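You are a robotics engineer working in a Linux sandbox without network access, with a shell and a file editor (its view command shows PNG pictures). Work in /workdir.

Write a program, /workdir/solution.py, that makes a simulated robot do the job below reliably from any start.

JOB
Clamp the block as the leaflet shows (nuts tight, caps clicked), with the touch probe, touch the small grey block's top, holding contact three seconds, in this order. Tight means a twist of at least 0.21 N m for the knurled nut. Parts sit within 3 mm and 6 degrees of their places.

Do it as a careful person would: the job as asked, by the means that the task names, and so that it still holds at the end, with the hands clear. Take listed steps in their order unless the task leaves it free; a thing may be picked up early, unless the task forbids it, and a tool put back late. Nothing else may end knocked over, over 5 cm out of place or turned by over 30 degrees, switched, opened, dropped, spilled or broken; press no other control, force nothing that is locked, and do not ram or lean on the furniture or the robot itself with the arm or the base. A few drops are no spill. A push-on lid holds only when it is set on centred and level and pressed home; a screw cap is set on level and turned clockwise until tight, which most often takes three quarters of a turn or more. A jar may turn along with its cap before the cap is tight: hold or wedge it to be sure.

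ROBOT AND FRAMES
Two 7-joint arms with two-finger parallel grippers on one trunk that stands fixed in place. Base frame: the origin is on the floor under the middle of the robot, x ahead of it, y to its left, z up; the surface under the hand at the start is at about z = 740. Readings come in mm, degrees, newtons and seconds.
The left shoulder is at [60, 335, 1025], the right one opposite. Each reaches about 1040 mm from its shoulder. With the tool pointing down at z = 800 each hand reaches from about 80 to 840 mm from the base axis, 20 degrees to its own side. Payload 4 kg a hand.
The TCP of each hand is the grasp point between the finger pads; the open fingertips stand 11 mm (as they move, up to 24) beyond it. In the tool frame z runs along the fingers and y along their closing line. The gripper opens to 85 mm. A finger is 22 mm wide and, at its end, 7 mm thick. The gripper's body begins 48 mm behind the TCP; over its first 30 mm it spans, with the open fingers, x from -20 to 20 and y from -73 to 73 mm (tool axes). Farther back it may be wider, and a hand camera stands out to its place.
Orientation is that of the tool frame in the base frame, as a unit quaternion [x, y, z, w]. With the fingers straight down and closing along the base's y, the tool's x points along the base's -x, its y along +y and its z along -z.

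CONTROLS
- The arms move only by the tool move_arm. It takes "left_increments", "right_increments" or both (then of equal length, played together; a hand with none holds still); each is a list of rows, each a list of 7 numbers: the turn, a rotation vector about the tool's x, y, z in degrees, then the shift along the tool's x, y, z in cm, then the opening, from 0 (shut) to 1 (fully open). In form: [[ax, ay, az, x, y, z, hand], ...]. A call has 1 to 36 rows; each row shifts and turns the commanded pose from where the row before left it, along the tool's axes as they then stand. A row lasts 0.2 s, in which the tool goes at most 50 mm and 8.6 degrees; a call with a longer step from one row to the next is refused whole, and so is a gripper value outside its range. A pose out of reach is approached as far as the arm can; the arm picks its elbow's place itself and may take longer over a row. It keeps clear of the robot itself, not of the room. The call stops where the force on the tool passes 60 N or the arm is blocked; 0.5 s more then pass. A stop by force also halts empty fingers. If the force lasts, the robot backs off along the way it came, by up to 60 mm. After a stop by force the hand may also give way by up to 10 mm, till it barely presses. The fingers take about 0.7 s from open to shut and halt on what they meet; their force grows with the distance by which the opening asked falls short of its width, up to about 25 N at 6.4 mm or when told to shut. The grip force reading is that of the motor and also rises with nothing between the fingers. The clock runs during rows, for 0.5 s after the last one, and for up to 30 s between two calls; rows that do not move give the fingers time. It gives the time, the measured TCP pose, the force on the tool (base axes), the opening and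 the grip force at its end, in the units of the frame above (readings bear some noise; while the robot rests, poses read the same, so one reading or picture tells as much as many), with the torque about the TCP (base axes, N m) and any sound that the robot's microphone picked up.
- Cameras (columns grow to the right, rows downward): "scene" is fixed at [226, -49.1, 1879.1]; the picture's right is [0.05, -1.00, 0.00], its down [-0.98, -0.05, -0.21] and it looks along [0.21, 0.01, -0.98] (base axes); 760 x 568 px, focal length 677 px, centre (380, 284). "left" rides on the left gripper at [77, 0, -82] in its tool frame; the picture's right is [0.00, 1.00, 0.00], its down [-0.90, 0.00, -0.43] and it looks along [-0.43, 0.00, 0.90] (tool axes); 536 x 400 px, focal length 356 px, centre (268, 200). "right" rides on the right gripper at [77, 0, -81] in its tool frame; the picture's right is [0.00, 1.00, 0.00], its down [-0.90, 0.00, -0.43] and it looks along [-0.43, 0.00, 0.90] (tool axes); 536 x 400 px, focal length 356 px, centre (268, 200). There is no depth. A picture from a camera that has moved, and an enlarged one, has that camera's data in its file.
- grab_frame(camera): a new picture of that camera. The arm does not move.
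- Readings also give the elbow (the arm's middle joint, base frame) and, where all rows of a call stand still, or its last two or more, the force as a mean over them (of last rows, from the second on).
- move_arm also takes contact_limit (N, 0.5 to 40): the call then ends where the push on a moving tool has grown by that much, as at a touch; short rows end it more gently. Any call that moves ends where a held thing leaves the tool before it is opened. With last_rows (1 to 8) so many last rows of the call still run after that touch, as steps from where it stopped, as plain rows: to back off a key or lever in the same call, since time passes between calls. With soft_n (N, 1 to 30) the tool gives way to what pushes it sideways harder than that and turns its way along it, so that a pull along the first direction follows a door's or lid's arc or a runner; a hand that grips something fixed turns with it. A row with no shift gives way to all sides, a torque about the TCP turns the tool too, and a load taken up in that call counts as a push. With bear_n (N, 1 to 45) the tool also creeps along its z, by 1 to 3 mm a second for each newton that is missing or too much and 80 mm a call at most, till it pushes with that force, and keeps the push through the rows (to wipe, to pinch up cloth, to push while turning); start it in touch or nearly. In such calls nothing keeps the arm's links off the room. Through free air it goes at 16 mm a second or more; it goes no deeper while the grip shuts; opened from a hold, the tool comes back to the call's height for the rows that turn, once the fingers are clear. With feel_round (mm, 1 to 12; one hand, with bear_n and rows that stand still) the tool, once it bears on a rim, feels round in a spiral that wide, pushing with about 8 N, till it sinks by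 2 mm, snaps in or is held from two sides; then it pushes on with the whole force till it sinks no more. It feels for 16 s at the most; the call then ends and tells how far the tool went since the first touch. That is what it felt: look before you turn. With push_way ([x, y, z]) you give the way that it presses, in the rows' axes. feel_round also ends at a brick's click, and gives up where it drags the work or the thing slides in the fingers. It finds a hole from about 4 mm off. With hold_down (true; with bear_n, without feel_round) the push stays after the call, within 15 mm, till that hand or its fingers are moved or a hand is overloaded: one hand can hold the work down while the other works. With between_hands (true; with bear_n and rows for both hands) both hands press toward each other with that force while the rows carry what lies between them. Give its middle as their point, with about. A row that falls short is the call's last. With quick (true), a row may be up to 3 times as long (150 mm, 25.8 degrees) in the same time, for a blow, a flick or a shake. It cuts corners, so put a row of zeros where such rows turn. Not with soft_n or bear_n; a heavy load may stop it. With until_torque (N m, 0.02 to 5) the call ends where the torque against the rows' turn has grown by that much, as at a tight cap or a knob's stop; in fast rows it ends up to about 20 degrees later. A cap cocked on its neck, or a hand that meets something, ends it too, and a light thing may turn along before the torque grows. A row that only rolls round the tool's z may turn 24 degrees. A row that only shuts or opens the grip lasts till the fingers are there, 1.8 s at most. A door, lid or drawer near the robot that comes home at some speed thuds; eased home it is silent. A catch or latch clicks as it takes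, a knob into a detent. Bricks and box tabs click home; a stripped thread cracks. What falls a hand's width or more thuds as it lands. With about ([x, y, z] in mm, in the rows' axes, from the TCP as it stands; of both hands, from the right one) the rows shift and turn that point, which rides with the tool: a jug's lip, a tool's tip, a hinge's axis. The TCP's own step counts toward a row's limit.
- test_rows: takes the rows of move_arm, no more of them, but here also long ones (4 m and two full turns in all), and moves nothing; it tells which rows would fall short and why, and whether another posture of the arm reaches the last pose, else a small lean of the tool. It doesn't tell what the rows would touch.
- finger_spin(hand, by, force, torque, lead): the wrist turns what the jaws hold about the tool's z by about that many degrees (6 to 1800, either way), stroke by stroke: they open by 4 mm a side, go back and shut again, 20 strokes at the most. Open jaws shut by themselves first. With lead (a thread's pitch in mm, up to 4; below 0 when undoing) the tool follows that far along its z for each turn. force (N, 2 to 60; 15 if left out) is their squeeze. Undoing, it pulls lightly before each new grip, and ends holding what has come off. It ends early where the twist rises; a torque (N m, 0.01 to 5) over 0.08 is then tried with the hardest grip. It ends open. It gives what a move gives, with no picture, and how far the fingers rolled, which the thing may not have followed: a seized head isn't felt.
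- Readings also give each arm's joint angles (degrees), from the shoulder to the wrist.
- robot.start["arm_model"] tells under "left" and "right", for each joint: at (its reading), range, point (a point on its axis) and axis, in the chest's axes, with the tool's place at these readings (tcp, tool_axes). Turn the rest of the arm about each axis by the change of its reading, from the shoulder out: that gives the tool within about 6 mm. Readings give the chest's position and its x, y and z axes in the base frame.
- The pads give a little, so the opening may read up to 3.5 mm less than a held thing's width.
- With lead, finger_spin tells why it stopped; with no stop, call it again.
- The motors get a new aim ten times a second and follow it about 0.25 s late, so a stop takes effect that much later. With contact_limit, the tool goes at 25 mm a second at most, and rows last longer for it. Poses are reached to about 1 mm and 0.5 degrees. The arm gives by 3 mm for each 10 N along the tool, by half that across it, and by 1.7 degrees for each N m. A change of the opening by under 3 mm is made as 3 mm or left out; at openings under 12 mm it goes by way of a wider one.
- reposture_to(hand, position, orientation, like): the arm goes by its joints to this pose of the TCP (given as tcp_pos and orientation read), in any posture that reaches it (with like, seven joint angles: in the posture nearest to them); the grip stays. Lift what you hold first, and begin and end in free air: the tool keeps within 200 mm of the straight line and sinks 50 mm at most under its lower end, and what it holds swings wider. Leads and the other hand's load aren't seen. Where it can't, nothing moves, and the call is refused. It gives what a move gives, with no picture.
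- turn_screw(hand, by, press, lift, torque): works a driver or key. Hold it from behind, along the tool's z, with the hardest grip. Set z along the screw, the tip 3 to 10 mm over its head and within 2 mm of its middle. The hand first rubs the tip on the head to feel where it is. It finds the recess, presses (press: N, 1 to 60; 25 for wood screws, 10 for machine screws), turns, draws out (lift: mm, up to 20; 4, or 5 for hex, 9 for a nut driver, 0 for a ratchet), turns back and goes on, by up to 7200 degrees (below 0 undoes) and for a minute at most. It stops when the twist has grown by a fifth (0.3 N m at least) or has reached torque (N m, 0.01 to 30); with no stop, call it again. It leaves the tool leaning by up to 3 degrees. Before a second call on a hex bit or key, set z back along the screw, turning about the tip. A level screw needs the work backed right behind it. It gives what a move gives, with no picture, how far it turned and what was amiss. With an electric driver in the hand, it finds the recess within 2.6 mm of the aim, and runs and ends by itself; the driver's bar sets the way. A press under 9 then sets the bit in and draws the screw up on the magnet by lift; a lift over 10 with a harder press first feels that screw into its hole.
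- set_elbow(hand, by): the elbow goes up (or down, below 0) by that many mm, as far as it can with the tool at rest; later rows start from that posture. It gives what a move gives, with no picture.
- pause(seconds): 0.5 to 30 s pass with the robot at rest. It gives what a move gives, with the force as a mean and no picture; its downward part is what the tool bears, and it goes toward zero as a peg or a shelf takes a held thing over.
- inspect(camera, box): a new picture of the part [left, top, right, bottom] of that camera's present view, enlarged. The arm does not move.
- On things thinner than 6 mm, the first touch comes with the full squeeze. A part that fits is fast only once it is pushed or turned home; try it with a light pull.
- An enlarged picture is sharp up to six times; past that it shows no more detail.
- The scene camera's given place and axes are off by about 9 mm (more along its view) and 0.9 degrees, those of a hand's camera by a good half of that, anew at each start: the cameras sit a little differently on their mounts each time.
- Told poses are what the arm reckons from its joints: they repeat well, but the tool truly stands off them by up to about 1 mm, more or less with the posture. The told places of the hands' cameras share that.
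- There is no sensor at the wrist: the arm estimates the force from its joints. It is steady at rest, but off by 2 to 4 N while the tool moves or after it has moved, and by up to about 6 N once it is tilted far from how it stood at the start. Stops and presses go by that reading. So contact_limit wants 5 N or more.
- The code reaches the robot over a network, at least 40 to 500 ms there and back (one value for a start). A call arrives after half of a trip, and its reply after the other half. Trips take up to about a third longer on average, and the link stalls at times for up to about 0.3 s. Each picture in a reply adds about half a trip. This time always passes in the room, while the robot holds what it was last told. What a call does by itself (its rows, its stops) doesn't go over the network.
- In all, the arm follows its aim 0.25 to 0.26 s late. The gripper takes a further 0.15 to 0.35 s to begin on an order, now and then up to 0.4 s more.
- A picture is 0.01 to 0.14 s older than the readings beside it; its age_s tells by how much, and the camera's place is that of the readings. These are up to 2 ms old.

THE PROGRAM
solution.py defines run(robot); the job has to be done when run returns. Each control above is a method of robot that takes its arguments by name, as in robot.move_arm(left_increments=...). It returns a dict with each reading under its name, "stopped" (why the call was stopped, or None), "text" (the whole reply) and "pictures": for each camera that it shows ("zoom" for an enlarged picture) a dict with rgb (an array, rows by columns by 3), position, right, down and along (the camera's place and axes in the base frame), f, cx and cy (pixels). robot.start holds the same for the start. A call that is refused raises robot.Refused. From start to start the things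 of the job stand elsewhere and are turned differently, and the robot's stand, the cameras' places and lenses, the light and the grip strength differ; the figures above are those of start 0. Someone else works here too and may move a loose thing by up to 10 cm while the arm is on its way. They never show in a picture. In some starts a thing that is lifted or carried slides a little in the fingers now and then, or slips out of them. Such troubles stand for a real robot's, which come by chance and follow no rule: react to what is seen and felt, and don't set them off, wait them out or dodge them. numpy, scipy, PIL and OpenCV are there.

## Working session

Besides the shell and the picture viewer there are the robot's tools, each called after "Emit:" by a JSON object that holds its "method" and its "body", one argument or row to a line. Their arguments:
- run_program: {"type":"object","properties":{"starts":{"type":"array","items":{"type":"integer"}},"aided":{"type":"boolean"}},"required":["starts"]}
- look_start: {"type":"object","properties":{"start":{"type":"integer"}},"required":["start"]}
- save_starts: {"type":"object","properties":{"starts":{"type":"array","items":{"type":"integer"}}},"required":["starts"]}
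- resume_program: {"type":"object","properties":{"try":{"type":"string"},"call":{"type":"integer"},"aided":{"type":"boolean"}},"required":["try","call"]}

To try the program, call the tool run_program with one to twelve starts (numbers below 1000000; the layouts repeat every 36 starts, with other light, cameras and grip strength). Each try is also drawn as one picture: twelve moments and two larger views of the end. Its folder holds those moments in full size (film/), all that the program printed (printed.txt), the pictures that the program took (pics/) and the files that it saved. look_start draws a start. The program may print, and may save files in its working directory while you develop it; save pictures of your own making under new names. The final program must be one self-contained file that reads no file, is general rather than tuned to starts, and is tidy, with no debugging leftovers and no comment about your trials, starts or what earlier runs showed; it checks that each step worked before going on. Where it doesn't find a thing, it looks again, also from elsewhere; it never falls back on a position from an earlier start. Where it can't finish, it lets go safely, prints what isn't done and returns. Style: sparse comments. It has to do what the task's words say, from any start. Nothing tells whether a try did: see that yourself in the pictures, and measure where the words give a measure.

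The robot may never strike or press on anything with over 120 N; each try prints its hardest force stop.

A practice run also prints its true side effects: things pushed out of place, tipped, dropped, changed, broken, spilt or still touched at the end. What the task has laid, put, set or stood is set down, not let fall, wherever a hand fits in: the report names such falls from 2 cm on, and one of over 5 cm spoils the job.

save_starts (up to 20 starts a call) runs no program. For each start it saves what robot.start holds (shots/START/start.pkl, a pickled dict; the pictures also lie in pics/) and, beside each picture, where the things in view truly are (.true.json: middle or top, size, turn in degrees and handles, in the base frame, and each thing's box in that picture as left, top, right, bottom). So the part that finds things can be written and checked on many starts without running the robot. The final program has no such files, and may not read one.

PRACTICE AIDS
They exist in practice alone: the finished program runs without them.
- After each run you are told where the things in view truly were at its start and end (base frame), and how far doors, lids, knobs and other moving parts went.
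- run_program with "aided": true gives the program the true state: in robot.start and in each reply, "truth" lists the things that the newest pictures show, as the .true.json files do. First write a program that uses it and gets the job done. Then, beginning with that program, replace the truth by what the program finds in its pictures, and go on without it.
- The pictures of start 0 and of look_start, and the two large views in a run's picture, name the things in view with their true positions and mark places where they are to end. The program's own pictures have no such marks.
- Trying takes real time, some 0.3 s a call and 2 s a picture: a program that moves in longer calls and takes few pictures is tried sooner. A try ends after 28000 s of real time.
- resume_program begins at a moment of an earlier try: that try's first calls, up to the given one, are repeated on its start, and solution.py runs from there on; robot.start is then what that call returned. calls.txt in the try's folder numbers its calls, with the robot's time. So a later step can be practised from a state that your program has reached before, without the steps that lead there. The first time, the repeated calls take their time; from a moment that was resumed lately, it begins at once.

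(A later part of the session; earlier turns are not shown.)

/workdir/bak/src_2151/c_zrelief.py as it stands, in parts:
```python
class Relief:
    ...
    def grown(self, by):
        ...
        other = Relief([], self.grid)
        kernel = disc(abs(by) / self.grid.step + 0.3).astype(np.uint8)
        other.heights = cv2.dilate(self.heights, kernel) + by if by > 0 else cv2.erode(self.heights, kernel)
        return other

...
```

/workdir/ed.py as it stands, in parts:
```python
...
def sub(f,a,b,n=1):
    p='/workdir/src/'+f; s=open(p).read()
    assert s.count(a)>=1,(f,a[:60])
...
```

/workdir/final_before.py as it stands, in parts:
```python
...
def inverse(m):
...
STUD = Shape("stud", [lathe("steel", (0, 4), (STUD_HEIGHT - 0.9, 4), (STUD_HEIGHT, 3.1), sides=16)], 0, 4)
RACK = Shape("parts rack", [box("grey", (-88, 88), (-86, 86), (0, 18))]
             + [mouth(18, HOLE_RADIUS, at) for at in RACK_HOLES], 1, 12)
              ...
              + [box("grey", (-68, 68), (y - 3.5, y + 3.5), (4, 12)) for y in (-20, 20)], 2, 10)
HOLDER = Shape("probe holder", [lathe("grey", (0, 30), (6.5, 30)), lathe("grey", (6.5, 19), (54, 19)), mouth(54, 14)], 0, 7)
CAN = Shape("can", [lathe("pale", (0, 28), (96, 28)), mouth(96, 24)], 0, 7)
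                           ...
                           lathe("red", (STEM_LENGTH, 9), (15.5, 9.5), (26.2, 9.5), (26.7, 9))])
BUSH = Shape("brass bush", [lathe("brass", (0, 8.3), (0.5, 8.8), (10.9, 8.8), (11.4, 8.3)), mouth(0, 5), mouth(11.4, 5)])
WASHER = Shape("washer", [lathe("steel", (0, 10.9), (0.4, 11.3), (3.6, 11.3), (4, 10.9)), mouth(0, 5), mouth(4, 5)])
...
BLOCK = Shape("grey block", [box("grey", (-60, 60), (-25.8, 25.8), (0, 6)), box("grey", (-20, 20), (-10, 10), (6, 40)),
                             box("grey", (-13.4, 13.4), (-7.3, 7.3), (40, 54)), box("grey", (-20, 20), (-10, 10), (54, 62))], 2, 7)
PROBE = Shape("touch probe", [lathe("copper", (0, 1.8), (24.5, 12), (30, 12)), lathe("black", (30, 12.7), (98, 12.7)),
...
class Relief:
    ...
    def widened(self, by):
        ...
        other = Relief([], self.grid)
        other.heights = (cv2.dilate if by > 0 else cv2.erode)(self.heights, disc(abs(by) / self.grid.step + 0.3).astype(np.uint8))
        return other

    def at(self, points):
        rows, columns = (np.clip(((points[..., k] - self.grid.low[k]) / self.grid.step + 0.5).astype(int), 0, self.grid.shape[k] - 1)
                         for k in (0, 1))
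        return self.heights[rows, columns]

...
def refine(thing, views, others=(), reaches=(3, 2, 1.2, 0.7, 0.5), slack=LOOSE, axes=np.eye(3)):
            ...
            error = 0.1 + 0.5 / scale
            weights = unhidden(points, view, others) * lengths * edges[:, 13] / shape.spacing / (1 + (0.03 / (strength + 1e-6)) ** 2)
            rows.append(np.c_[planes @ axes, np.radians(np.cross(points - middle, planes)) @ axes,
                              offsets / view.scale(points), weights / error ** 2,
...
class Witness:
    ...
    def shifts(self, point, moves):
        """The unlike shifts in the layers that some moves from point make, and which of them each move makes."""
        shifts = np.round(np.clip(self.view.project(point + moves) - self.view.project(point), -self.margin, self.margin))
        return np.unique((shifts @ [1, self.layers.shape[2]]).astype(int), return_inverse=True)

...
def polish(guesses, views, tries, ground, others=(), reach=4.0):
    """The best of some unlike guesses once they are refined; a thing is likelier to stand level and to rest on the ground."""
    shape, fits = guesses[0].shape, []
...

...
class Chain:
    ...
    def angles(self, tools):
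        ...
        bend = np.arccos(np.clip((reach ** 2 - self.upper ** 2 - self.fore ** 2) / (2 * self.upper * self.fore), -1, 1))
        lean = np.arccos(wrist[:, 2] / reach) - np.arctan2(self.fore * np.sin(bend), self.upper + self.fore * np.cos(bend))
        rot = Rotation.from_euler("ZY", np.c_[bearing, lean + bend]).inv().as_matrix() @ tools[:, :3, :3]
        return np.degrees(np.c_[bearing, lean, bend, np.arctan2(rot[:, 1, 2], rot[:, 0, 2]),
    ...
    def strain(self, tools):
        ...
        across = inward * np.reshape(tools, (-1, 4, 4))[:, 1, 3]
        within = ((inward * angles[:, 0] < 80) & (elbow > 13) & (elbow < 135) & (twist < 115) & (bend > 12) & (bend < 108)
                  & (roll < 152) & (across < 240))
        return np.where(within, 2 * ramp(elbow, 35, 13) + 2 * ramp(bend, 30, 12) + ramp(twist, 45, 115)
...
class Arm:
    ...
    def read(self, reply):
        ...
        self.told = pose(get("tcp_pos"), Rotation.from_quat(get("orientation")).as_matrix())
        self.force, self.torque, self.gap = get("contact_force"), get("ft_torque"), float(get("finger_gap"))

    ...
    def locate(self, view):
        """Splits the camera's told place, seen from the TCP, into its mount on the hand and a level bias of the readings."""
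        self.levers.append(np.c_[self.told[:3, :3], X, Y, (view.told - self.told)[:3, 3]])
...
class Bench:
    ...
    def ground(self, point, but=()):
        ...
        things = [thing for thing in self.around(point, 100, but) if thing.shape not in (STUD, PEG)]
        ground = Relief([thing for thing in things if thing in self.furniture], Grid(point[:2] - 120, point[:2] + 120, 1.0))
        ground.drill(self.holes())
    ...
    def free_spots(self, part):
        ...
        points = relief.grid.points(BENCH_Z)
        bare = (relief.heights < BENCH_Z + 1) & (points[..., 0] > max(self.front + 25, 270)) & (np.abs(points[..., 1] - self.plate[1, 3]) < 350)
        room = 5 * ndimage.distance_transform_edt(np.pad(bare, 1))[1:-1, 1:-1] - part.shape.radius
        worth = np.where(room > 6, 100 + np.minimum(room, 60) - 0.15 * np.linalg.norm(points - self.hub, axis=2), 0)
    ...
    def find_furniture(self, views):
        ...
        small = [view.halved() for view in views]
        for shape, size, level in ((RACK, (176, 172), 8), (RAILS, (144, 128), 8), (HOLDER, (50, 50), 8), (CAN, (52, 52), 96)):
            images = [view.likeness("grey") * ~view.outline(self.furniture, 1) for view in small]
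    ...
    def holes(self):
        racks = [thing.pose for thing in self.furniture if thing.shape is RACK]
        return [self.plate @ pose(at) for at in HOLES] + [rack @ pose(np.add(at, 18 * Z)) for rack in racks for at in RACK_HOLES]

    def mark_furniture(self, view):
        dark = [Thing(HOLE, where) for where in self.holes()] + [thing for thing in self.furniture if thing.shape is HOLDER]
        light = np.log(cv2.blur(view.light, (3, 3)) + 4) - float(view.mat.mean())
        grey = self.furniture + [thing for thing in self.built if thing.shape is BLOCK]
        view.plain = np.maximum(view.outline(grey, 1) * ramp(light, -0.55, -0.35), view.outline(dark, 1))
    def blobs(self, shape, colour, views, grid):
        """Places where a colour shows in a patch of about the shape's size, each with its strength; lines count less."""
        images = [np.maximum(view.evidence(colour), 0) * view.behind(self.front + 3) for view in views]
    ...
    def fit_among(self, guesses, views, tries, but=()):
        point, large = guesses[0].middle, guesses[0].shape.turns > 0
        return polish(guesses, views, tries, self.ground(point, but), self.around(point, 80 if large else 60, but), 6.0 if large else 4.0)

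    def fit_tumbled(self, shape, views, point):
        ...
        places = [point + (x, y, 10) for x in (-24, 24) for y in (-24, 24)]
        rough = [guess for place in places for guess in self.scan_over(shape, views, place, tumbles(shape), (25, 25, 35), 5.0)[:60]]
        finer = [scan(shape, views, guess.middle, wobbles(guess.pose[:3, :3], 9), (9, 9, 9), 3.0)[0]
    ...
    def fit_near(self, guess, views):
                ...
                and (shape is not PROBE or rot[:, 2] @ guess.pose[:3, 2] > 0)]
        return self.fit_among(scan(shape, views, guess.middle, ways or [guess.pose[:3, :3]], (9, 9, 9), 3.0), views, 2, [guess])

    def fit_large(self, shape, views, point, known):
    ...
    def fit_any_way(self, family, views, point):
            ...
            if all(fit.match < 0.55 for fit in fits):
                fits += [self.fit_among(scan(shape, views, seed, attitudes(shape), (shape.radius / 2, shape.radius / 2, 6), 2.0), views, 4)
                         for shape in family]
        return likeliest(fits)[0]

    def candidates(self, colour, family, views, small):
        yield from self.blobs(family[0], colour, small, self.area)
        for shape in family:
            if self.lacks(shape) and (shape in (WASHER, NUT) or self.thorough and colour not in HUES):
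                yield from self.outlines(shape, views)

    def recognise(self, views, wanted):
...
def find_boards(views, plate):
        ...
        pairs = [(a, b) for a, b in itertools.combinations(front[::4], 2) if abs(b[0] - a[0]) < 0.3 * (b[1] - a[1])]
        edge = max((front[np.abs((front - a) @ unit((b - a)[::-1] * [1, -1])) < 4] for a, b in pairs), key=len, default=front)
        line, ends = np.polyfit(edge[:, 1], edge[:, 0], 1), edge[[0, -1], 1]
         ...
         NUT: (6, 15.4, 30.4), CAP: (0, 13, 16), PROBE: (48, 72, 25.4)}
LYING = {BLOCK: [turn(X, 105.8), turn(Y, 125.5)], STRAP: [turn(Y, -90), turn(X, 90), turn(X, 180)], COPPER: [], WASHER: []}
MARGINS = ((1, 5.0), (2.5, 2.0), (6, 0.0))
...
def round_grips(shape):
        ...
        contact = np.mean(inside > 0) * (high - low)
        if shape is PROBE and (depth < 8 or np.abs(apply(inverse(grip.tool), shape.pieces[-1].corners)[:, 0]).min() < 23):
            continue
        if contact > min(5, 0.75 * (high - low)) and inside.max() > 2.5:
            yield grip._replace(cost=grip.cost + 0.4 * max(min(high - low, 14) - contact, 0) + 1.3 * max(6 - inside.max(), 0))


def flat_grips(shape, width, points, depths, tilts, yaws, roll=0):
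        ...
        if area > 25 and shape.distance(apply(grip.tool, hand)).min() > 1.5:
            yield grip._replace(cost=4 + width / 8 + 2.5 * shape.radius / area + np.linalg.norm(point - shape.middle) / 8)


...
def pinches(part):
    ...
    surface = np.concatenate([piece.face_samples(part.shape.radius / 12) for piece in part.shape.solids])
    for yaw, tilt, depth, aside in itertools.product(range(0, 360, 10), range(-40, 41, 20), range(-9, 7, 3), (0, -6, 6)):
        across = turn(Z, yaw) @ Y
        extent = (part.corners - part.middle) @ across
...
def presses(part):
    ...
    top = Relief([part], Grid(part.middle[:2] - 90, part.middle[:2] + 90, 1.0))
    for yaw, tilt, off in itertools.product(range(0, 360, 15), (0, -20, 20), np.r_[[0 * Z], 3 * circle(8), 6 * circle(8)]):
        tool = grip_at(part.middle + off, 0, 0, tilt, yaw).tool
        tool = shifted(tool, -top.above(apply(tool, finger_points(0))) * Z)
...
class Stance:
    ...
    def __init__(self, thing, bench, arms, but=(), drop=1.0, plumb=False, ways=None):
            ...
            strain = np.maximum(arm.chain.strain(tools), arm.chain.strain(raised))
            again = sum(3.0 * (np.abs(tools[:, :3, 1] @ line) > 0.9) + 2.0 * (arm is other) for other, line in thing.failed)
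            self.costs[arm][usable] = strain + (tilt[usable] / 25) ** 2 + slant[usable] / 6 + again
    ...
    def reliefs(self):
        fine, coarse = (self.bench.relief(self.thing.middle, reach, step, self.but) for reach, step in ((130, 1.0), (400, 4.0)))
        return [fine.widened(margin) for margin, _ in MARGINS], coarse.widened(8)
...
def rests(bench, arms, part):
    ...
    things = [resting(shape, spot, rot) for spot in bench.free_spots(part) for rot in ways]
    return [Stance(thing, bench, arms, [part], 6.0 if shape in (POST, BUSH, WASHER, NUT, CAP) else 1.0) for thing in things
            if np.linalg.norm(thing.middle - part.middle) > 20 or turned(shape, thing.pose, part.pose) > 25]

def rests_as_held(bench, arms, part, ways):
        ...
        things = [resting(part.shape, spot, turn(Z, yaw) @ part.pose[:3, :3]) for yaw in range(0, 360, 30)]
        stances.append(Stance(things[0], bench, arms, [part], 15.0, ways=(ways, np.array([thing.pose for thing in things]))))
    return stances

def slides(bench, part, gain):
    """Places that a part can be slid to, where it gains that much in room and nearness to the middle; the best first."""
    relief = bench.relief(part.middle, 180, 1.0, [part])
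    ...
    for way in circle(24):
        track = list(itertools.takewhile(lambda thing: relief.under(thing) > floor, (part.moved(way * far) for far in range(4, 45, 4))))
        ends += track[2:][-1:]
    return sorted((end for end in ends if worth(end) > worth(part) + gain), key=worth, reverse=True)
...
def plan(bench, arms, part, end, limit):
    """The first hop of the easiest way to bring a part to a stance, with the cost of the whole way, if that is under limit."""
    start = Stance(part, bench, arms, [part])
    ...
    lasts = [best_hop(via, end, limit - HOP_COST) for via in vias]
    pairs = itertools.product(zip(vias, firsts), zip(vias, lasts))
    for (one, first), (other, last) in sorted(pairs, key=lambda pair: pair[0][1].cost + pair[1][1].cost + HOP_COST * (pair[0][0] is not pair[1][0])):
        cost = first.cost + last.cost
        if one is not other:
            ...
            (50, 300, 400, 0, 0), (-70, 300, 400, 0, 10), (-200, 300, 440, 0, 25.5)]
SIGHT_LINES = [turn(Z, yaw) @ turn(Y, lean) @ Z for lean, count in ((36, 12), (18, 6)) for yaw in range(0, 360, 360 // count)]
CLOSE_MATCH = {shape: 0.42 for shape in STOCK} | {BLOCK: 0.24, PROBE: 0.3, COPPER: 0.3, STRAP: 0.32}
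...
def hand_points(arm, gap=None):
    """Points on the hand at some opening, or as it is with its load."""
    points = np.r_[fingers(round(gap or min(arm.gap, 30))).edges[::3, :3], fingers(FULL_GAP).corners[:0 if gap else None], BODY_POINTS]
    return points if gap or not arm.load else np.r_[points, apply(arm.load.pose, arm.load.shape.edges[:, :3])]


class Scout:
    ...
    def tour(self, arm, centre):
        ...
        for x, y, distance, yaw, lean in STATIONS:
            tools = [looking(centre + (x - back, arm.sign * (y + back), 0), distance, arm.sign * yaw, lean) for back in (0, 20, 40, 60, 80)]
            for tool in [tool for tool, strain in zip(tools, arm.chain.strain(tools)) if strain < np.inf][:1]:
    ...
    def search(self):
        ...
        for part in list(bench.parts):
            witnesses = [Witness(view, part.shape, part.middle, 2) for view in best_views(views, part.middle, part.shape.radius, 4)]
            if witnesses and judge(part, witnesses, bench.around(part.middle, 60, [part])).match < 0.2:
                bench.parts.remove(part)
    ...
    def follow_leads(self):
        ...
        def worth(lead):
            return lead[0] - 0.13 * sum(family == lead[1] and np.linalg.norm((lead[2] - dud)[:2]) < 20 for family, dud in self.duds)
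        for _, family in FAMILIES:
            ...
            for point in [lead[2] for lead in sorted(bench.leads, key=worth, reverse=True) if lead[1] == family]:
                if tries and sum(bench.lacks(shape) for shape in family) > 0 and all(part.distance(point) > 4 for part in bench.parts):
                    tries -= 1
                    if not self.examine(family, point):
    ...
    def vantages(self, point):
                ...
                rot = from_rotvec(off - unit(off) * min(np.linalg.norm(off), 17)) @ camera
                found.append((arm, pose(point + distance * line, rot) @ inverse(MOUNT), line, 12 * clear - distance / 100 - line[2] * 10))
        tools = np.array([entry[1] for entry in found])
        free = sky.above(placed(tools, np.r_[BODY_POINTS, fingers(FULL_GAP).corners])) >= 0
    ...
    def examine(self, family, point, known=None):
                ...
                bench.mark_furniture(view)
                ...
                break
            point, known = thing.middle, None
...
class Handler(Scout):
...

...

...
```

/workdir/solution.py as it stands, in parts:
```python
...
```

```bash
cd /workdir; cat > tidy1.py <<'EOF'
from ed import sub
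import re
# pure line breaks: (file, text before the break, text after the break); indent is found from the open bracket
def brk(f, a, b, extra=None):
    p='/workdir/src/'+f; s=open(p).read()
    key=a+' '+b
    assert s.count(key)==1,(f,key,s.count(key))
    i=s.index(key)+len(a)
    # innermost open bracket before i
    depth=0; j=i-1
    while True:
        c=s[j]
        if c in ')]}': depth+=1
        elif c in '([{':
            if depth==0: break
            depth-=1
        j-=1
    col=j-(s.rfind('\n',0,j)+1)+1
    s=s[:i]+'\n'+' '*col+s[i+1:]
    open(p,'w').write(s)

brk('b_shapes.py','lathe("grey", (6.5, 19), (54, 19)),','mouth(54, 14)')
brk('b_shapes.py','(10.9, 8.8), (11.4, 8.3)),','mouth(0, 5)')
brk('b_shapes.py','(-7.3, 7.3), (40, 54)),','box("grey"')
sub('c_zrelief.py','''        other.heights = (cv2.dilate if by > 0 else cv2.erode)(self.heights, disc(abs(by) / self.grid.step + 0.3).astype(np.uint8))
''','''        kernel = disc(abs(by) / self.grid.step + 0.3).astype(np.uint8)
        other.heights = (cv2.dilate if by > 0 else cv2.erode)(self.heights, kernel)
''')
brk('c_zrelief.py','/ self.grid.step + 0.5).astype(int),','0, self.grid.shape[k]')
sub('c_zrelief.py','''self.grid.shape[k] - 1)
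                         for k in (0, 1))''','''self.grid.shape[k] - 1) for k in (0, 1))''')
sub('e_fit.py','''            weights = unhidden(points, view, others) * lengths * edges[:, 13] / shape.spacing / (1 + (0.03 / (strength + 1e-6)) ** 2)
''','''            faintness = 1 + (0.03 / (strength + 1e-6)) ** 2
            weights = unhidden(points, view, others) * lengths * edges[:, 13] / shape.spacing / faintness
''')
sub('e_fit.py','''        shifts = np.round(np.clip(self.view.project(point + moves) - self.view.project(point), -self.margin, self.margin))
''','''        shifts = self.view.project(point + moves) - self.view.project(point)
        shifts = np.round(np.clip(shifts, -self.margin, self.margin))
''')
sub('e_fit.py','The best of some unlike guesses once they are refined; a thing is likelier to stand level and to rest on the ground.','The best of some unlike guesses once refined; a thing is likelier to stand level and to rest on the ground.')
sub('h_arm.py','''        lean = np.arccos(wrist[:, 2] / reach) - np.arctan2(self.fore * np.sin(bend), self.upper + self.fore * np.cos(bend))
''','''        lift = np.arctan2(self.fore * np.sin(bend), self.upper + self.fore * np.cos(bend))
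        lean = np.arccos(wrist[:, 2] / reach) - lift
''')
sub('h_arm.py','''(twist < 115) & (bend > 12) & (bend < 108)
                  & (roll''','''(twist < 115)
                  & (bend > 12) & (bend < 108) & (roll''')
sub('h_arm.py',"Splits the camera's told place, seen from the TCP, into its mount on the hand and a level bias of the readings.","Splits the camera's told place, seen from the TCP, into its mount and a level bias of the readings.")
sub('h_arm.py','self.force, self.torque, self.gap = get("contact_force"), get("ft_torque"), float(get("finger_gap"))','self.force, self.gap = get("contact_force"), float(get("finger_gap"))')
sub('m_job.py','arm.force, arm.torque, stopped','arm.force, stopped')
brk('i_bench.py','if thing in self.furniture],','Grid(point[:2] - 120')
sub('i_bench.py','''        bare = (relief.heights < BENCH_Z + 1) & (points[..., 0] > max(self.front + 25, 270)) & (np.abs(points[..., 1] - self.plate[1, 3]) < 350)
''','''        bare = ((relief.heights < BENCH_Z + 1) & (points[..., 0] > max(self.front + 25, 270))
                & (np.abs(points[..., 1] - self.plate[1, 3]) < 350))
''')
brk('i_bench.py','(RAILS, (144, 128), 8),','(HOLDER')
sub('i_bench.py','''        return [self.plate @ pose(at) for at in HOLES] + [rack @ pose(np.add(at, 18 * Z)) for rack in racks for at in RACK_HOLES]
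''','''        return ([self.plate @ pose(at) for at in HOLES]
                + [rack @ pose(np.add(at, 18 * Z)) for rack in racks for at in RACK_HOLES])
''')
sub('i_bench.py','''        dark = [Thing(HOLE, where) for where in self.holes()] + [thing for thing in self.furniture if thing.shape is HOLDER]
''','''        dark = [Thing(HOLE, where) for where in self.holes()]
        dark += [thing for thing in self.furniture if thing.shape is HOLDER]
''')
sub('i_bench.py',"Places where a colour shows in a patch of about the shape's size, each with its strength; lines count less.","Places where a colour shows in a patch of about the shape's size, with their strength; lines count less.")
sub('i_bench.py','''        return polish(guesses, views, tries, self.ground(point, but), self.around(point, 80 if large else 60, but), 6.0 if large else 4.0)
''','''        others = self.around(point, 80 if large else 60, but)
        return polish(guesses, views, tries, self.ground(point, but), others, 6.0 if large else 4.0)
''')
brk('i_bench.py','rough = [guess for place in places','for guess in self.scan_over')
sub('i_bench.py','''        return self.fit_among(scan(shape, views, guess.middle, ways or [guess.pose[:3, :3]], (9, 9, 9), 3.0), views, 2, [guess])
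''','''        guesses = scan(shape, views, guess.middle, ways or [guess.pose[:3, :3]], (9, 9, 9), 3.0)
        return self.fit_among(guesses, views, 2, [guess])
''')
sub('i_bench.py','''                fits += [self.fit_among(scan(shape, views, seed, attitudes(shape), (shape.radius / 2, shape.radius / 2, 6), 2.0), views, 4)
                         for shape in family]
''','''                for shape in family:
                    guesses = scan(shape, views, seed, attitudes(shape), (shape.radius / 2, shape.radius / 2, 6), 2.0)
                    fits.append(self.fit_among(guesses, views, 4))
''')
brk('i_bench.py','for a, b in pairs),','key=len')
brk('j_plan.py','turn(X, 90), turn(X, 180)],','COPPER: []')
sub('j_plan.py','''        if shape is PROBE and (depth < 8 or np.abs(apply(inverse(grip.tool), shape.pieces[-1].corners)[:, 0]).min() < 23):
            continue
''','''        head = apply(inverse(grip.tool), shape.pieces[-1].corners)
        if shape is PROBE and (depth < 8 or np.abs(head[:, 0]).min() < 23):
            continue
''')
sub('j_plan.py','''            yield grip._replace(cost=grip.cost + 0.4 * max(min(high - low, 14) - contact, 0) + 1.3 * max(6 - inside.max(), 0))
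''','''            lacking, shallow = max(min(high - low, 14) - contact, 0), max(6 - inside.max(), 0)
            yield grip._replace(cost=grip.cost + 0.4 * lacking + 1.3 * shallow)
''')
sub('j_plan.py','''            yield grip._replace(cost=4 + width / 8 + 2.5 * shape.radius / area + np.linalg.norm(point - shape.middle) / 8)
''','''            lever = np.linalg.norm(point - shape.middle)
            yield grip._replace(cost=4 + width / 8 + 2.5 * shape.radius / area + lever / 8)
''')
sub('j_plan.py','''    for yaw, tilt, depth, aside in itertools.product(range(0, 360, 10), range(-40, 41, 20), range(-9, 7, 3), (0, -6, 6)):
''','''    ways = itertools.product(range(0, 360, 10), range(-40, 41, 20), range(-9, 7, 3), (0, -6, 6))
    for yaw, tilt, depth, aside in ways:
''')
sub('j_plan.py','''    for yaw, tilt, off in itertools.product(range(0, 360, 15), (0, -20, 20), np.r_[[0 * Z], 3 * circle(8), 6 * circle(8)]):
''','''    offsets = np.r_[[0 * Z], 3 * circle(8), 6 * circle(8)]
    for yaw, tilt, off in itertools.product(range(0, 360, 15), (0, -20, 20), offsets):
''')
brk('j_plan.py','+ 2.0 * (arm is other)','for other, line')
brk('j_plan.py','reach, step, self.but)','for reach, step')
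sub('j_plan.py','''    return [Stance(thing, bench, arms, [part], 6.0 if shape in (POST, BUSH, WASHER, NUT, CAP) else 1.0) for thing in things
''','''    drop = 6.0 if shape in (POST, BUSH, WASHER, NUT, CAP) else 1.0
    return [Stance(thing, bench, arms, [part], drop) for thing in things
''')
sub('j_plan.py','''        stances.append(Stance(things[0], bench, arms, [part], 15.0, ways=(ways, np.array([thing.pose for thing in things]))))
''','''        poses = np.array([thing.pose for thing in things])
        stances.append(Stance(things[0], bench, arms, [part], 15.0, ways=(ways, poses)))
''')
sub('j_plan.py',"Places that a part can be slid to, where it gains that much in room and nearness to the middle; the best first.","Places to slide a part to, where it gains that much in room and nearness to the middle; the best first.")
sub('j_plan.py','''        track = list(itertools.takewhile(lambda thing: relief.under(thing) > floor, (part.moved(way * far) for far in range(4, 45, 4))))
''','''        line = (part.moved(way * far) for far in range(4, 45, 4))
        track = list(itertools.takewhile(lambda thing: relief.under(thing) > floor, line))
''')
sub('j_plan.py',"The first hop of the easiest way to bring a part to a stance, with the cost of the whole way, if that is under limit.","The first hop of a part's easiest way to a stance, with the cost of the whole way, if that is under limit.")
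sub('j_plan.py','''    pairs = itertools.product(zip(vias, firsts), zip(vias, lasts))
    for (one, first), (other, last) in sorted(pairs, key=lambda pair: pair[0][1].cost + pair[1][1].cost + HOP_COST * (pair[0][0] is not pair[1][0])):
''','''    routes = [(first.cost + last.cost + HOP_COST * (one is not other), one, first, other, last)
              for one, first in zip(vias, firsts) for other, last in zip(vias, lasts)]
    for _, one, first, other, last in sorted(routes, key=lambda route: route[0]):
''')
brk('k_scout.py','turn(Y, lean) @ Z','for lean, count')
sub('k_scout.py','''    points = np.r_[fingers(round(gap or min(arm.gap, 30))).edges[::3, :3], fingers(FULL_GAP).corners[:0 if gap else None], BODY_POINTS]
    return points if gap or not arm.load else np.r_[points, apply(arm.load.pose, arm.load.shape.edges[:, :3])]
''','''    points = [fingers(round(gap or min(arm.gap, 30))).edges[::3, :3], BODY_POINTS]
    if not gap:
        points.append(fingers(FULL_GAP).corners)
    if not gap and arm.load:
        points.append(apply(arm.load.pose, arm.load.shape.edges[:, :3]))
    return np.concatenate(points)
''')
brk('k_scout.py','arm.sign * yaw, lean)','for back in')
sub('k_scout.py','''            witnesses = [Witness(view, part.shape, part.middle, 2) for view in best_views(views, part.middle, part.shape.radius, 4)]
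''','''            chosen = best_views(views, part.middle, part.shape.radius, 4)
            witnesses = [Witness(view, part.shape, part.middle, 2) for view in chosen]
''')
brk('k_scout.py','[:2]) < 20','for family, dud')
sub('k_scout.py','''                if tries and sum(bench.lacks(shape) for shape in family) > 0 and all(part.distance(point) > 4 for part in bench.parts):
''','''                missing = sum(bench.lacks(shape) for shape in family) > 0
                if tries and missing and all(part.distance(point) > 4 for part in bench.parts):
''')
sub('k_scout.py','''                found.append((arm, pose(point + distance * line, rot) @ inverse(MOUNT), line, 12 * clear - distance / 100 - line[2] * 10))
''','''                tool = pose(point + distance * line, rot) @ inverse(MOUNT)
                found.append((arm, tool, line, 12 * clear - distance / 100 - line[2] * 10))
''')
sub('k_scout.py','''            thing = bench.fit_large(family[0], views, point, known) if large else bench.fit_any_way(family, views, point)
''','''            thing = (bench.fit_large(family[0], views, point, known) if large
                     else bench.fit_any_way(family, views, point))
''')
sub('k_scout.py','''            if thing.match < FAIR_MATCH[thing.shape] or np.linalg.norm(thing.middle - point) < max(0.6 * thing.shape.radius, 25):
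''','''            centred = np.linalg.norm(thing.middle - point) < max(0.6 * thing.shape.radius, 25)
            if centred or thing.match < FAIR_MATCH[thing.shape]:
''')
sub('l_hands.py','''        arm.load = Thing(part.shape, shifted(inverse(ideal) @ seen.pose, apply(inverse(arm.now), ideal[:3, 3]) * (1, 0, 1)))
''','''        off = apply(inverse(arm.now), ideal[:3, 3]) * (1, 0, 1)
        arm.load = Thing(part.shape, shifted(inverse(ideal) @ seen.pose, off))
''')
sub('l_hands.py',"Measures how the part sits between the pads, where it may have slid or swung; False if it cannot be made out.","Measures how the part sits between the pads, where it may have slid or swung; False if it does not show.")
sub('l_hands.py','''        where = likeliest_pose(held.pose @ pose(rot=turn(Z, roll)) for roll in range(0, 180 if shape is PROBE else 1, 10))
''','''        rolls = range(0, 180, 10) if shape is PROBE else [0]
        where = likeliest_pose(held.pose @ pose(rot=turn(Z, roll)) for roll in rolls)
''')
sub('l_hands.py','''        return [other for other in self.bench.around(part.middle, part.shape.radius, [part]) if other in self.bench.parts
                and other.middle[2] > part.middle[2] and Relief([other], grid).widened(-1.5).under(part) < -3]
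''','''        return [other for other in self.bench.around(part.middle, part.shape.radius, [part])
                if other in self.bench.parts and other.middle[2] > part.middle[2]
                and Relief([other], grid).widened(-1.5).under(part) < -3]
''')
brk('l_hands.py','self.bench.around(part.middle, 50, [part])','if other in self.bench.parts and not')
sub('l_hands.py',"The hop that brings one of the parts to end; where it takes more than one, makes the first and returns None.","The hop that brings one of the parts to end; if it takes several, makes the first and returns None.")
sub('m_job.py','''            waits = part.shape in (PIN, BUSH) and np.linalg.norm((part.middle - seat.middle)[:2]) > 14 + part.shape.radius
''','''            distance = np.linalg.norm((part.middle - seat.middle)[:2])
            waits = part.shape in (PIN, BUSH) and distance > 14 + part.shape.radius
''')
sub('m_job.py','''        strike([view], self.bench.around(seat.middle, 200, self.bench.furniture[:1]) + [Thing(seat.shape, arm.now @ arm.load.pose)])
''','''        held = Thing(seat.shape, arm.now @ arm.load.pose)
        strike([view], self.bench.around(seat.middle, 200, self.bench.furniture[:1]) + [held])
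''')
brk('m_job.py','turn(Z, yaw))), witnesses, others)','for yaw in range(-51')
sub('m_job.py','''        stopped = arm.glide(shifted(tool, -5 * Z), step=1, contact_limit=6)
        note("touch", stopped, ''','''        arm.glide(shifted(tool, -5 * Z), step=1, contact_limit=6)
        note("touch", ''')
p='/workdir/src/a_geom.py'; s=open(p).read().rstrip('\n')+'\n'; open(p,'w').write(s)
p='/workdir/src/d_plate.py'; s=open(p).read(); open(p,'w').write('\n\n'+s.lstrip('\n'))
EOF
python3 tidy1.py && python3 build.py && python3 lint.py; grep -n '.\{121,\}' final.py; diff final_before.py final.py | wc -l; grep -n -B3 '^# ----' final.py | head -70; python3 -c "import final"
```

```text
2513 lines; >120: 0 max 120
[]
286
103-    return turn(Z, yaw) @ np.diag([1.0, -1.0, -1.0])
104-
105-
106:# ---------------------------------------------------------------- shapes
--
292-                              box("yellow", (-12.6, 12.6), (-16.6, 16.6), (98, 122.4))], 2, 6)
293-
294-
295:# ---------------------------------------------------------------- pictures
--
546-        return self.above(apply(thing.pose, thing.shape.edges[:, :3]))
547-
548-
549:# ---------------------------------------------------------------- the fixture plate
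--
659-    return least_squares(residuals, np.zeros(3), loss="soft_l1", f_scale=0.2).x
660-
661-
662:# ---------------------------------------------------------------- fitting shapes to pictures
--
907-    return [from_rotvec(np.array(by)) @ rot for by in itertools.product((0, -degrees, degrees), repeat=3)]
908-
909-
910:# ---------------------------------------------------------------- the gripper
--
944-    box("black", (30, 78), (-46, 46), (-168, -136)), lathe("black", (-340, 60), (-150, 50), sides=12)], spacing=7)
945-
946-
947:# ---------------------------------------------------------------- arms
--
1153-        return view
1154-
1155-
1156:# ---------------------------------------------------------------- what is on the bench
--
1482-    return False
1483-
1484-
1485:# ---------------------------------------------------------------- grips and plans
--
1765-    return best
1766-
1767-
1768:# ---------------------------------------------------------------- moving about and looking
--
1995-        return thing
1996-
1997-
1998:# ---------------------------------------------------------------- handling parts
--
2222-        return None
2223-
2224-
2225:# ---------------------------------------------------------------- the job
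```

```bash
cd /workdir; timeout 300 python3 t31.py 3 6 2>&1 | tail -12; cp -r src bak/src_$(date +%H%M); cp final.py solution.py
```

```text
    job,t,run=c; t0=time.process_time(); r=attempt(job,t)
                                           ~~~~~~~^^^^^^^
  File "/workdir/t31.py", line 47, in attempt
    job.probe() if shape is PROBE else job.build()
                                       ~~~~~~~~~^^
  File "/workdir/sol.py", line 2447, in build
    begun = [(seat, part) for seat in step for part in self.bench.parts if seat.takes(part)]
                                                                           ~~~~~~~~~~^^^^^^
  File "/workdir/sol.py", line 2267, in takes
    square = part.tilt < 6 and self.skew(part) < 55 if self.shape is STRAP else self.skew(part) < self.leeway
                                                                                                  ^^^^^^^^^^^
AttributeError: 'Seat' object has no attribute 'leeway'
```

```bash
cd /workdir; sed -n 1,70p t31.py
```

```text
"""kinematic Monte Carlo of the planner: a part lies anywhere"""
from rig import *
import glob,rig
seed=int(sys.argv[1]); N=int(sys.argv[2]); only=sys.argv[3:]
sol.note=lambda *a,**k:None
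WAYS={PIN:[turn(Y,90)],POST:[turn(Y,90),turn(Y,180),turn(Y,73)],BUSH:[np.eye(3),turn(Y,90)],WASHER:[np.eye(3)],
 NUT:[np.eye(3),turn(Y,180),turn(Y,90),turn(Y,43)],CAP:[np.eye(3),turn(Y,90),turn(Y,90),turn(Y,180)],
 STRAP:[np.eye(3),turn(X,90),turn(X,180)],BLOCK:[np.eye(3),turn(X,105.8)],COPPER:[np.eye(3)],PROBE:[turn(Y,88)]}
class Sim(Fitter):
    def move(s,hop):
        s.log.append(repr(hop)+('' if hop.grip.firm else ' PINCH' if hop.grip.width else ' DRAG')); s.bench.parts.remove(hop.start); s.bench.parts.append(Thing(hop.start.shape,goal(hop))); s.busy=hop.arm
    def pick(s,hop): s.log.append(repr(hop)); s.bench.parts.remove(hop.start); s.done=True; raise Mishap('done')
    def examine(s,*a): pass
def case(k):
    rng=np.random.default_rng(k)
    shapes=[s for s in WAYS if not only or any(o in s.name for o in only)]
    shape=shapes[k%len(shapes)]
    run=rng.choice(['017_start44','017_start47','017_start50','017_start54','017_start67','017_start68'])
    cs=sorted(glob.glob(f'runs/{run}/c*.pkl'),key=lambda f:int(f.split('/c')[-1][:-4]))
    order=[PIN]*4+[BUSH]*2+[COPPER,BLOCK]+[POST]*2+[STRAP]*2+[WASHER]*2+[NUT]*2+[CAP]*2+[PROBE]
    job,_=load(cs[rng.choice([i for i,s in enumerate(order) if s is shape])]); job.__class__=Sim; job.log=[]; job.done=False; B=job.bench
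    ps=[p for p in B.parts if p.shape is shape]
    if not ps or (shape is not PROBE and job.open_steps()[0][0].shape is not shape): return None
    B.parts=[p for p in B.parts if p.shape is not shape or p is not ps[0]]
    for p in ps[1:]: p.__class__=Other
    for _ in range(300):
        u=rng.random(); u=u*u; at=ps[0].middle[:2]*u+B.plate[:2,3]*(1-u)+rng.normal(0,45,2)
        rot=turn(Z,rng.random()*360)@WAYS[shape][rng.integers(len(WAYS[shape]))]
        t=resting(shape,at,rot); rel=B.relief(t.middle,260,1.0); t=t.moved(-rel.under(t)*Z)
        if rng.random()<0.6:
            d=turn(Z,rng.random()*360)@X
            for i in range(200):
                n=t.moved(d*0.7); un=rel.under(n)
                if un<-0.3: break
                t=n.moved(-un*Z) if un>3 else n
        if abs(rel.under(t))>0.3: continue
        low=t.corners[:,2].min(); foot=t.corners[t.corners[:,2]<low+0.6]
        if np.ptp(np.r_[rel.at(foot),low])<1 and t.middle[0]>B.front+20 and t.middle[0]<B.plate[0,3]+170: break
    else: return None
    B.parts.append(t); return job,t,run
class Other(Thing): pass
def attempt(job,t):
    shape=t.shape
    job.loose=lambda sh:[p for p in job.bench.parts if p.shape is sh and not isinstance(p,Other)]
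    try:
        for i in range(7):
            job.probe() if shape is PROBE else job.build()
        return 'LOOP'
    except Mishap as m: return 'ok' if job.done else 'FAIL '+str(m)
if __name__=='__main__':
  for k in range(seed,seed+N):
    c=case(k)
    if not c: continue
    job,t,run=c; t0=time.process_time(); r=attempt(job,t)
    print(k,r,len(job.log),'%.0fs'%(time.process_time()-t0),t,(t.middle-job.bench.plate[:3,3]).round(),run,'PINCH'*any('PINCH' in l for l in job.log),flush=True)
    if r!='ok' or len(job.log)>3:
        for l in job.log: print('      ',l)
```

```bash
cd /workdir; sed -i "s/\['017_start44','017_start47','017_start50','017_start54','017_start67','017_start68'\]/['021_start20','021_start82','021_start88','021_start89']/" t31.py; timeout 400 python3 t31.py 3 10 2>&1 | tail -22; cmp final.py solution.py
```

```text
    self.fill(step[0])
    ~~~~~~~~~^^^^^^^^^
  File "/workdir/sol.py", line 2438, in fill
    if hop and (seat.shape is not NUT or self.strap_is_straight(seat)):
                                         ~~~~~~~~~~~~~~~~~~~~~~^^^^^^
  File "/workdir/sol.py", line 2419, in strap_is_straight
    views, others = self.close_views(seat.middle, 55, 2), self.bench.around(seat.middle, 60, [seat])
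                    ~~~~~~~~~~~~~~~~^^^^^^^^^^^^^^^^^^^^
  File "/workdir/sol.py", line 1970, in close_views
    self.travel(arm, tool, FULL_GAP)
    ~~~~~~~~~~~^^^^^^^^^^^^^^^^^^^^^
  File "/workdir/sol.py", line 1844, in travel
    self.go(arm, *way[1:], step=49, degrees=8.5, gap=gap, rest=1)
    ~~~~~~~^^^^^^^^^^^^^^^^^^^^^^^^^^^^^^^^^^^^^^^^^^^^^^^^^^^^^^
  File "/workdir/sol.py", line 1833, in go
    stopped = arm.glide(*targets, **options)
  File "/workdir/sol.py", line 1103, in glide
    stopped = self.send("move_arm", **{f"{self.side}_increments": rows[first:first + 36]}, **options)
  File "/workdir/sol.py", line 1043, in send
    except self.robot.Refused as refusal:
           ^^^^^^^^^^^^^^^^^^
AttributeError: 'NoneType' object has no attribute 'Refused'
```

```bash
cd /workdir; sed -i "s/    def examine(s,\*a): pass/    def examine(s,*a): pass\n    def strap_is_straight(s,n): return True/" t31.py; timeout 400 python3 t31.py 3 10 2>&1 | tail -22; cmp final.py solution.py
```

```text
3 ok 1 1s <washer [526.2, -16.5, 742.1] t0 h0 m1.00> [-119.    2.  -16.] 021_start89 
4 ok 3 5s <nut [588.7, 211.0, 766.1] t180 h-141 m1.00> [43. 82.  8.] 021_start88 
5 ok 3 17s <cap [445.7, 114.5, 748.0] t90 h19 m1.00> [-100.  -15.  -10.] 021_start88 
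6 ok 4 7s <clamp [718.5, -260.2, 751.0] t90 h74 m1.00> [  75. -339.   -7.] 021_start82 
       22.6 right grip 90 c6.4 <clamp [718.5, -260.2, 751.0] t90 h74 m1.00> (c0.9 yaw-105 tilt0 open23 rise0.0) -> <clamp [423.9, -175.5, 751.0] t90 h-135 m1.00> (c0.2 yaw44 tilt0 open23 rise0.0)
       61.8 left grip 90 c6.4 <clamp [423.9, -175.5, 751.0] t90 h-135 m1.00> (c6.4 yaw44 tilt45 open23 rise0.0) -> <clamp [428.9, 289.5, 779.0] t90 h-90 m1.00> (c3.2 yaw0 tilt44 open23 rise0.0)
       33.8 left grip 29 c3.0 <clamp [428.9, 289.5, 779.0] t90 h-95 m1.00> (c5.9 yaw89 tilt59 open33 rise0.0) -> <clamp [428.9, 289.5, 745.9] t0 h90 m1.00> (c3.4 yaw-90 tilt29 open33 rise0.0)
       11.5 left grip 0 c0.0 <clamp [428.9, 289.5, 745.9] t0 h90 m1.00> (c1.2 yaw-90 tilt0 open33 rise0.0) -> <clamp [643.9, 2.1, 775.9] t0 h90 m1.00> (c0.3 yaw-89 tilt0 open33 rise0.0)
7 ok 2 2s <block [453.8, -123.6, 758.1] t105 h-133 m1.00> [-191. -105.    0.] 021_start89 
8 ok 2 1s <plate [599.8, 193.9, 761.0] t0 h86 m1.00> [54. 64.  3.] 021_start88 
9 ok 1 1s <probe [555.4, 99.7, 771.7] t88 h-102 m1.00> [-88.  21.  14.] 021_start82 
10 ok 1 3s <pin [381.6, 29.0, 748.0] t90 h-62 m1.00> [-263.   48.  -10.] 021_start89 
11 ok 2 14s <post [663.3, 209.5, 753.4] t180 h53 m1.00> [117. 130.  -5.] 021_start20 
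12 ok 1 1s <bush [678.3, 335.7, 745.8] t0 h0 m1.00> [133. 206. -12.] 021_start88 
```

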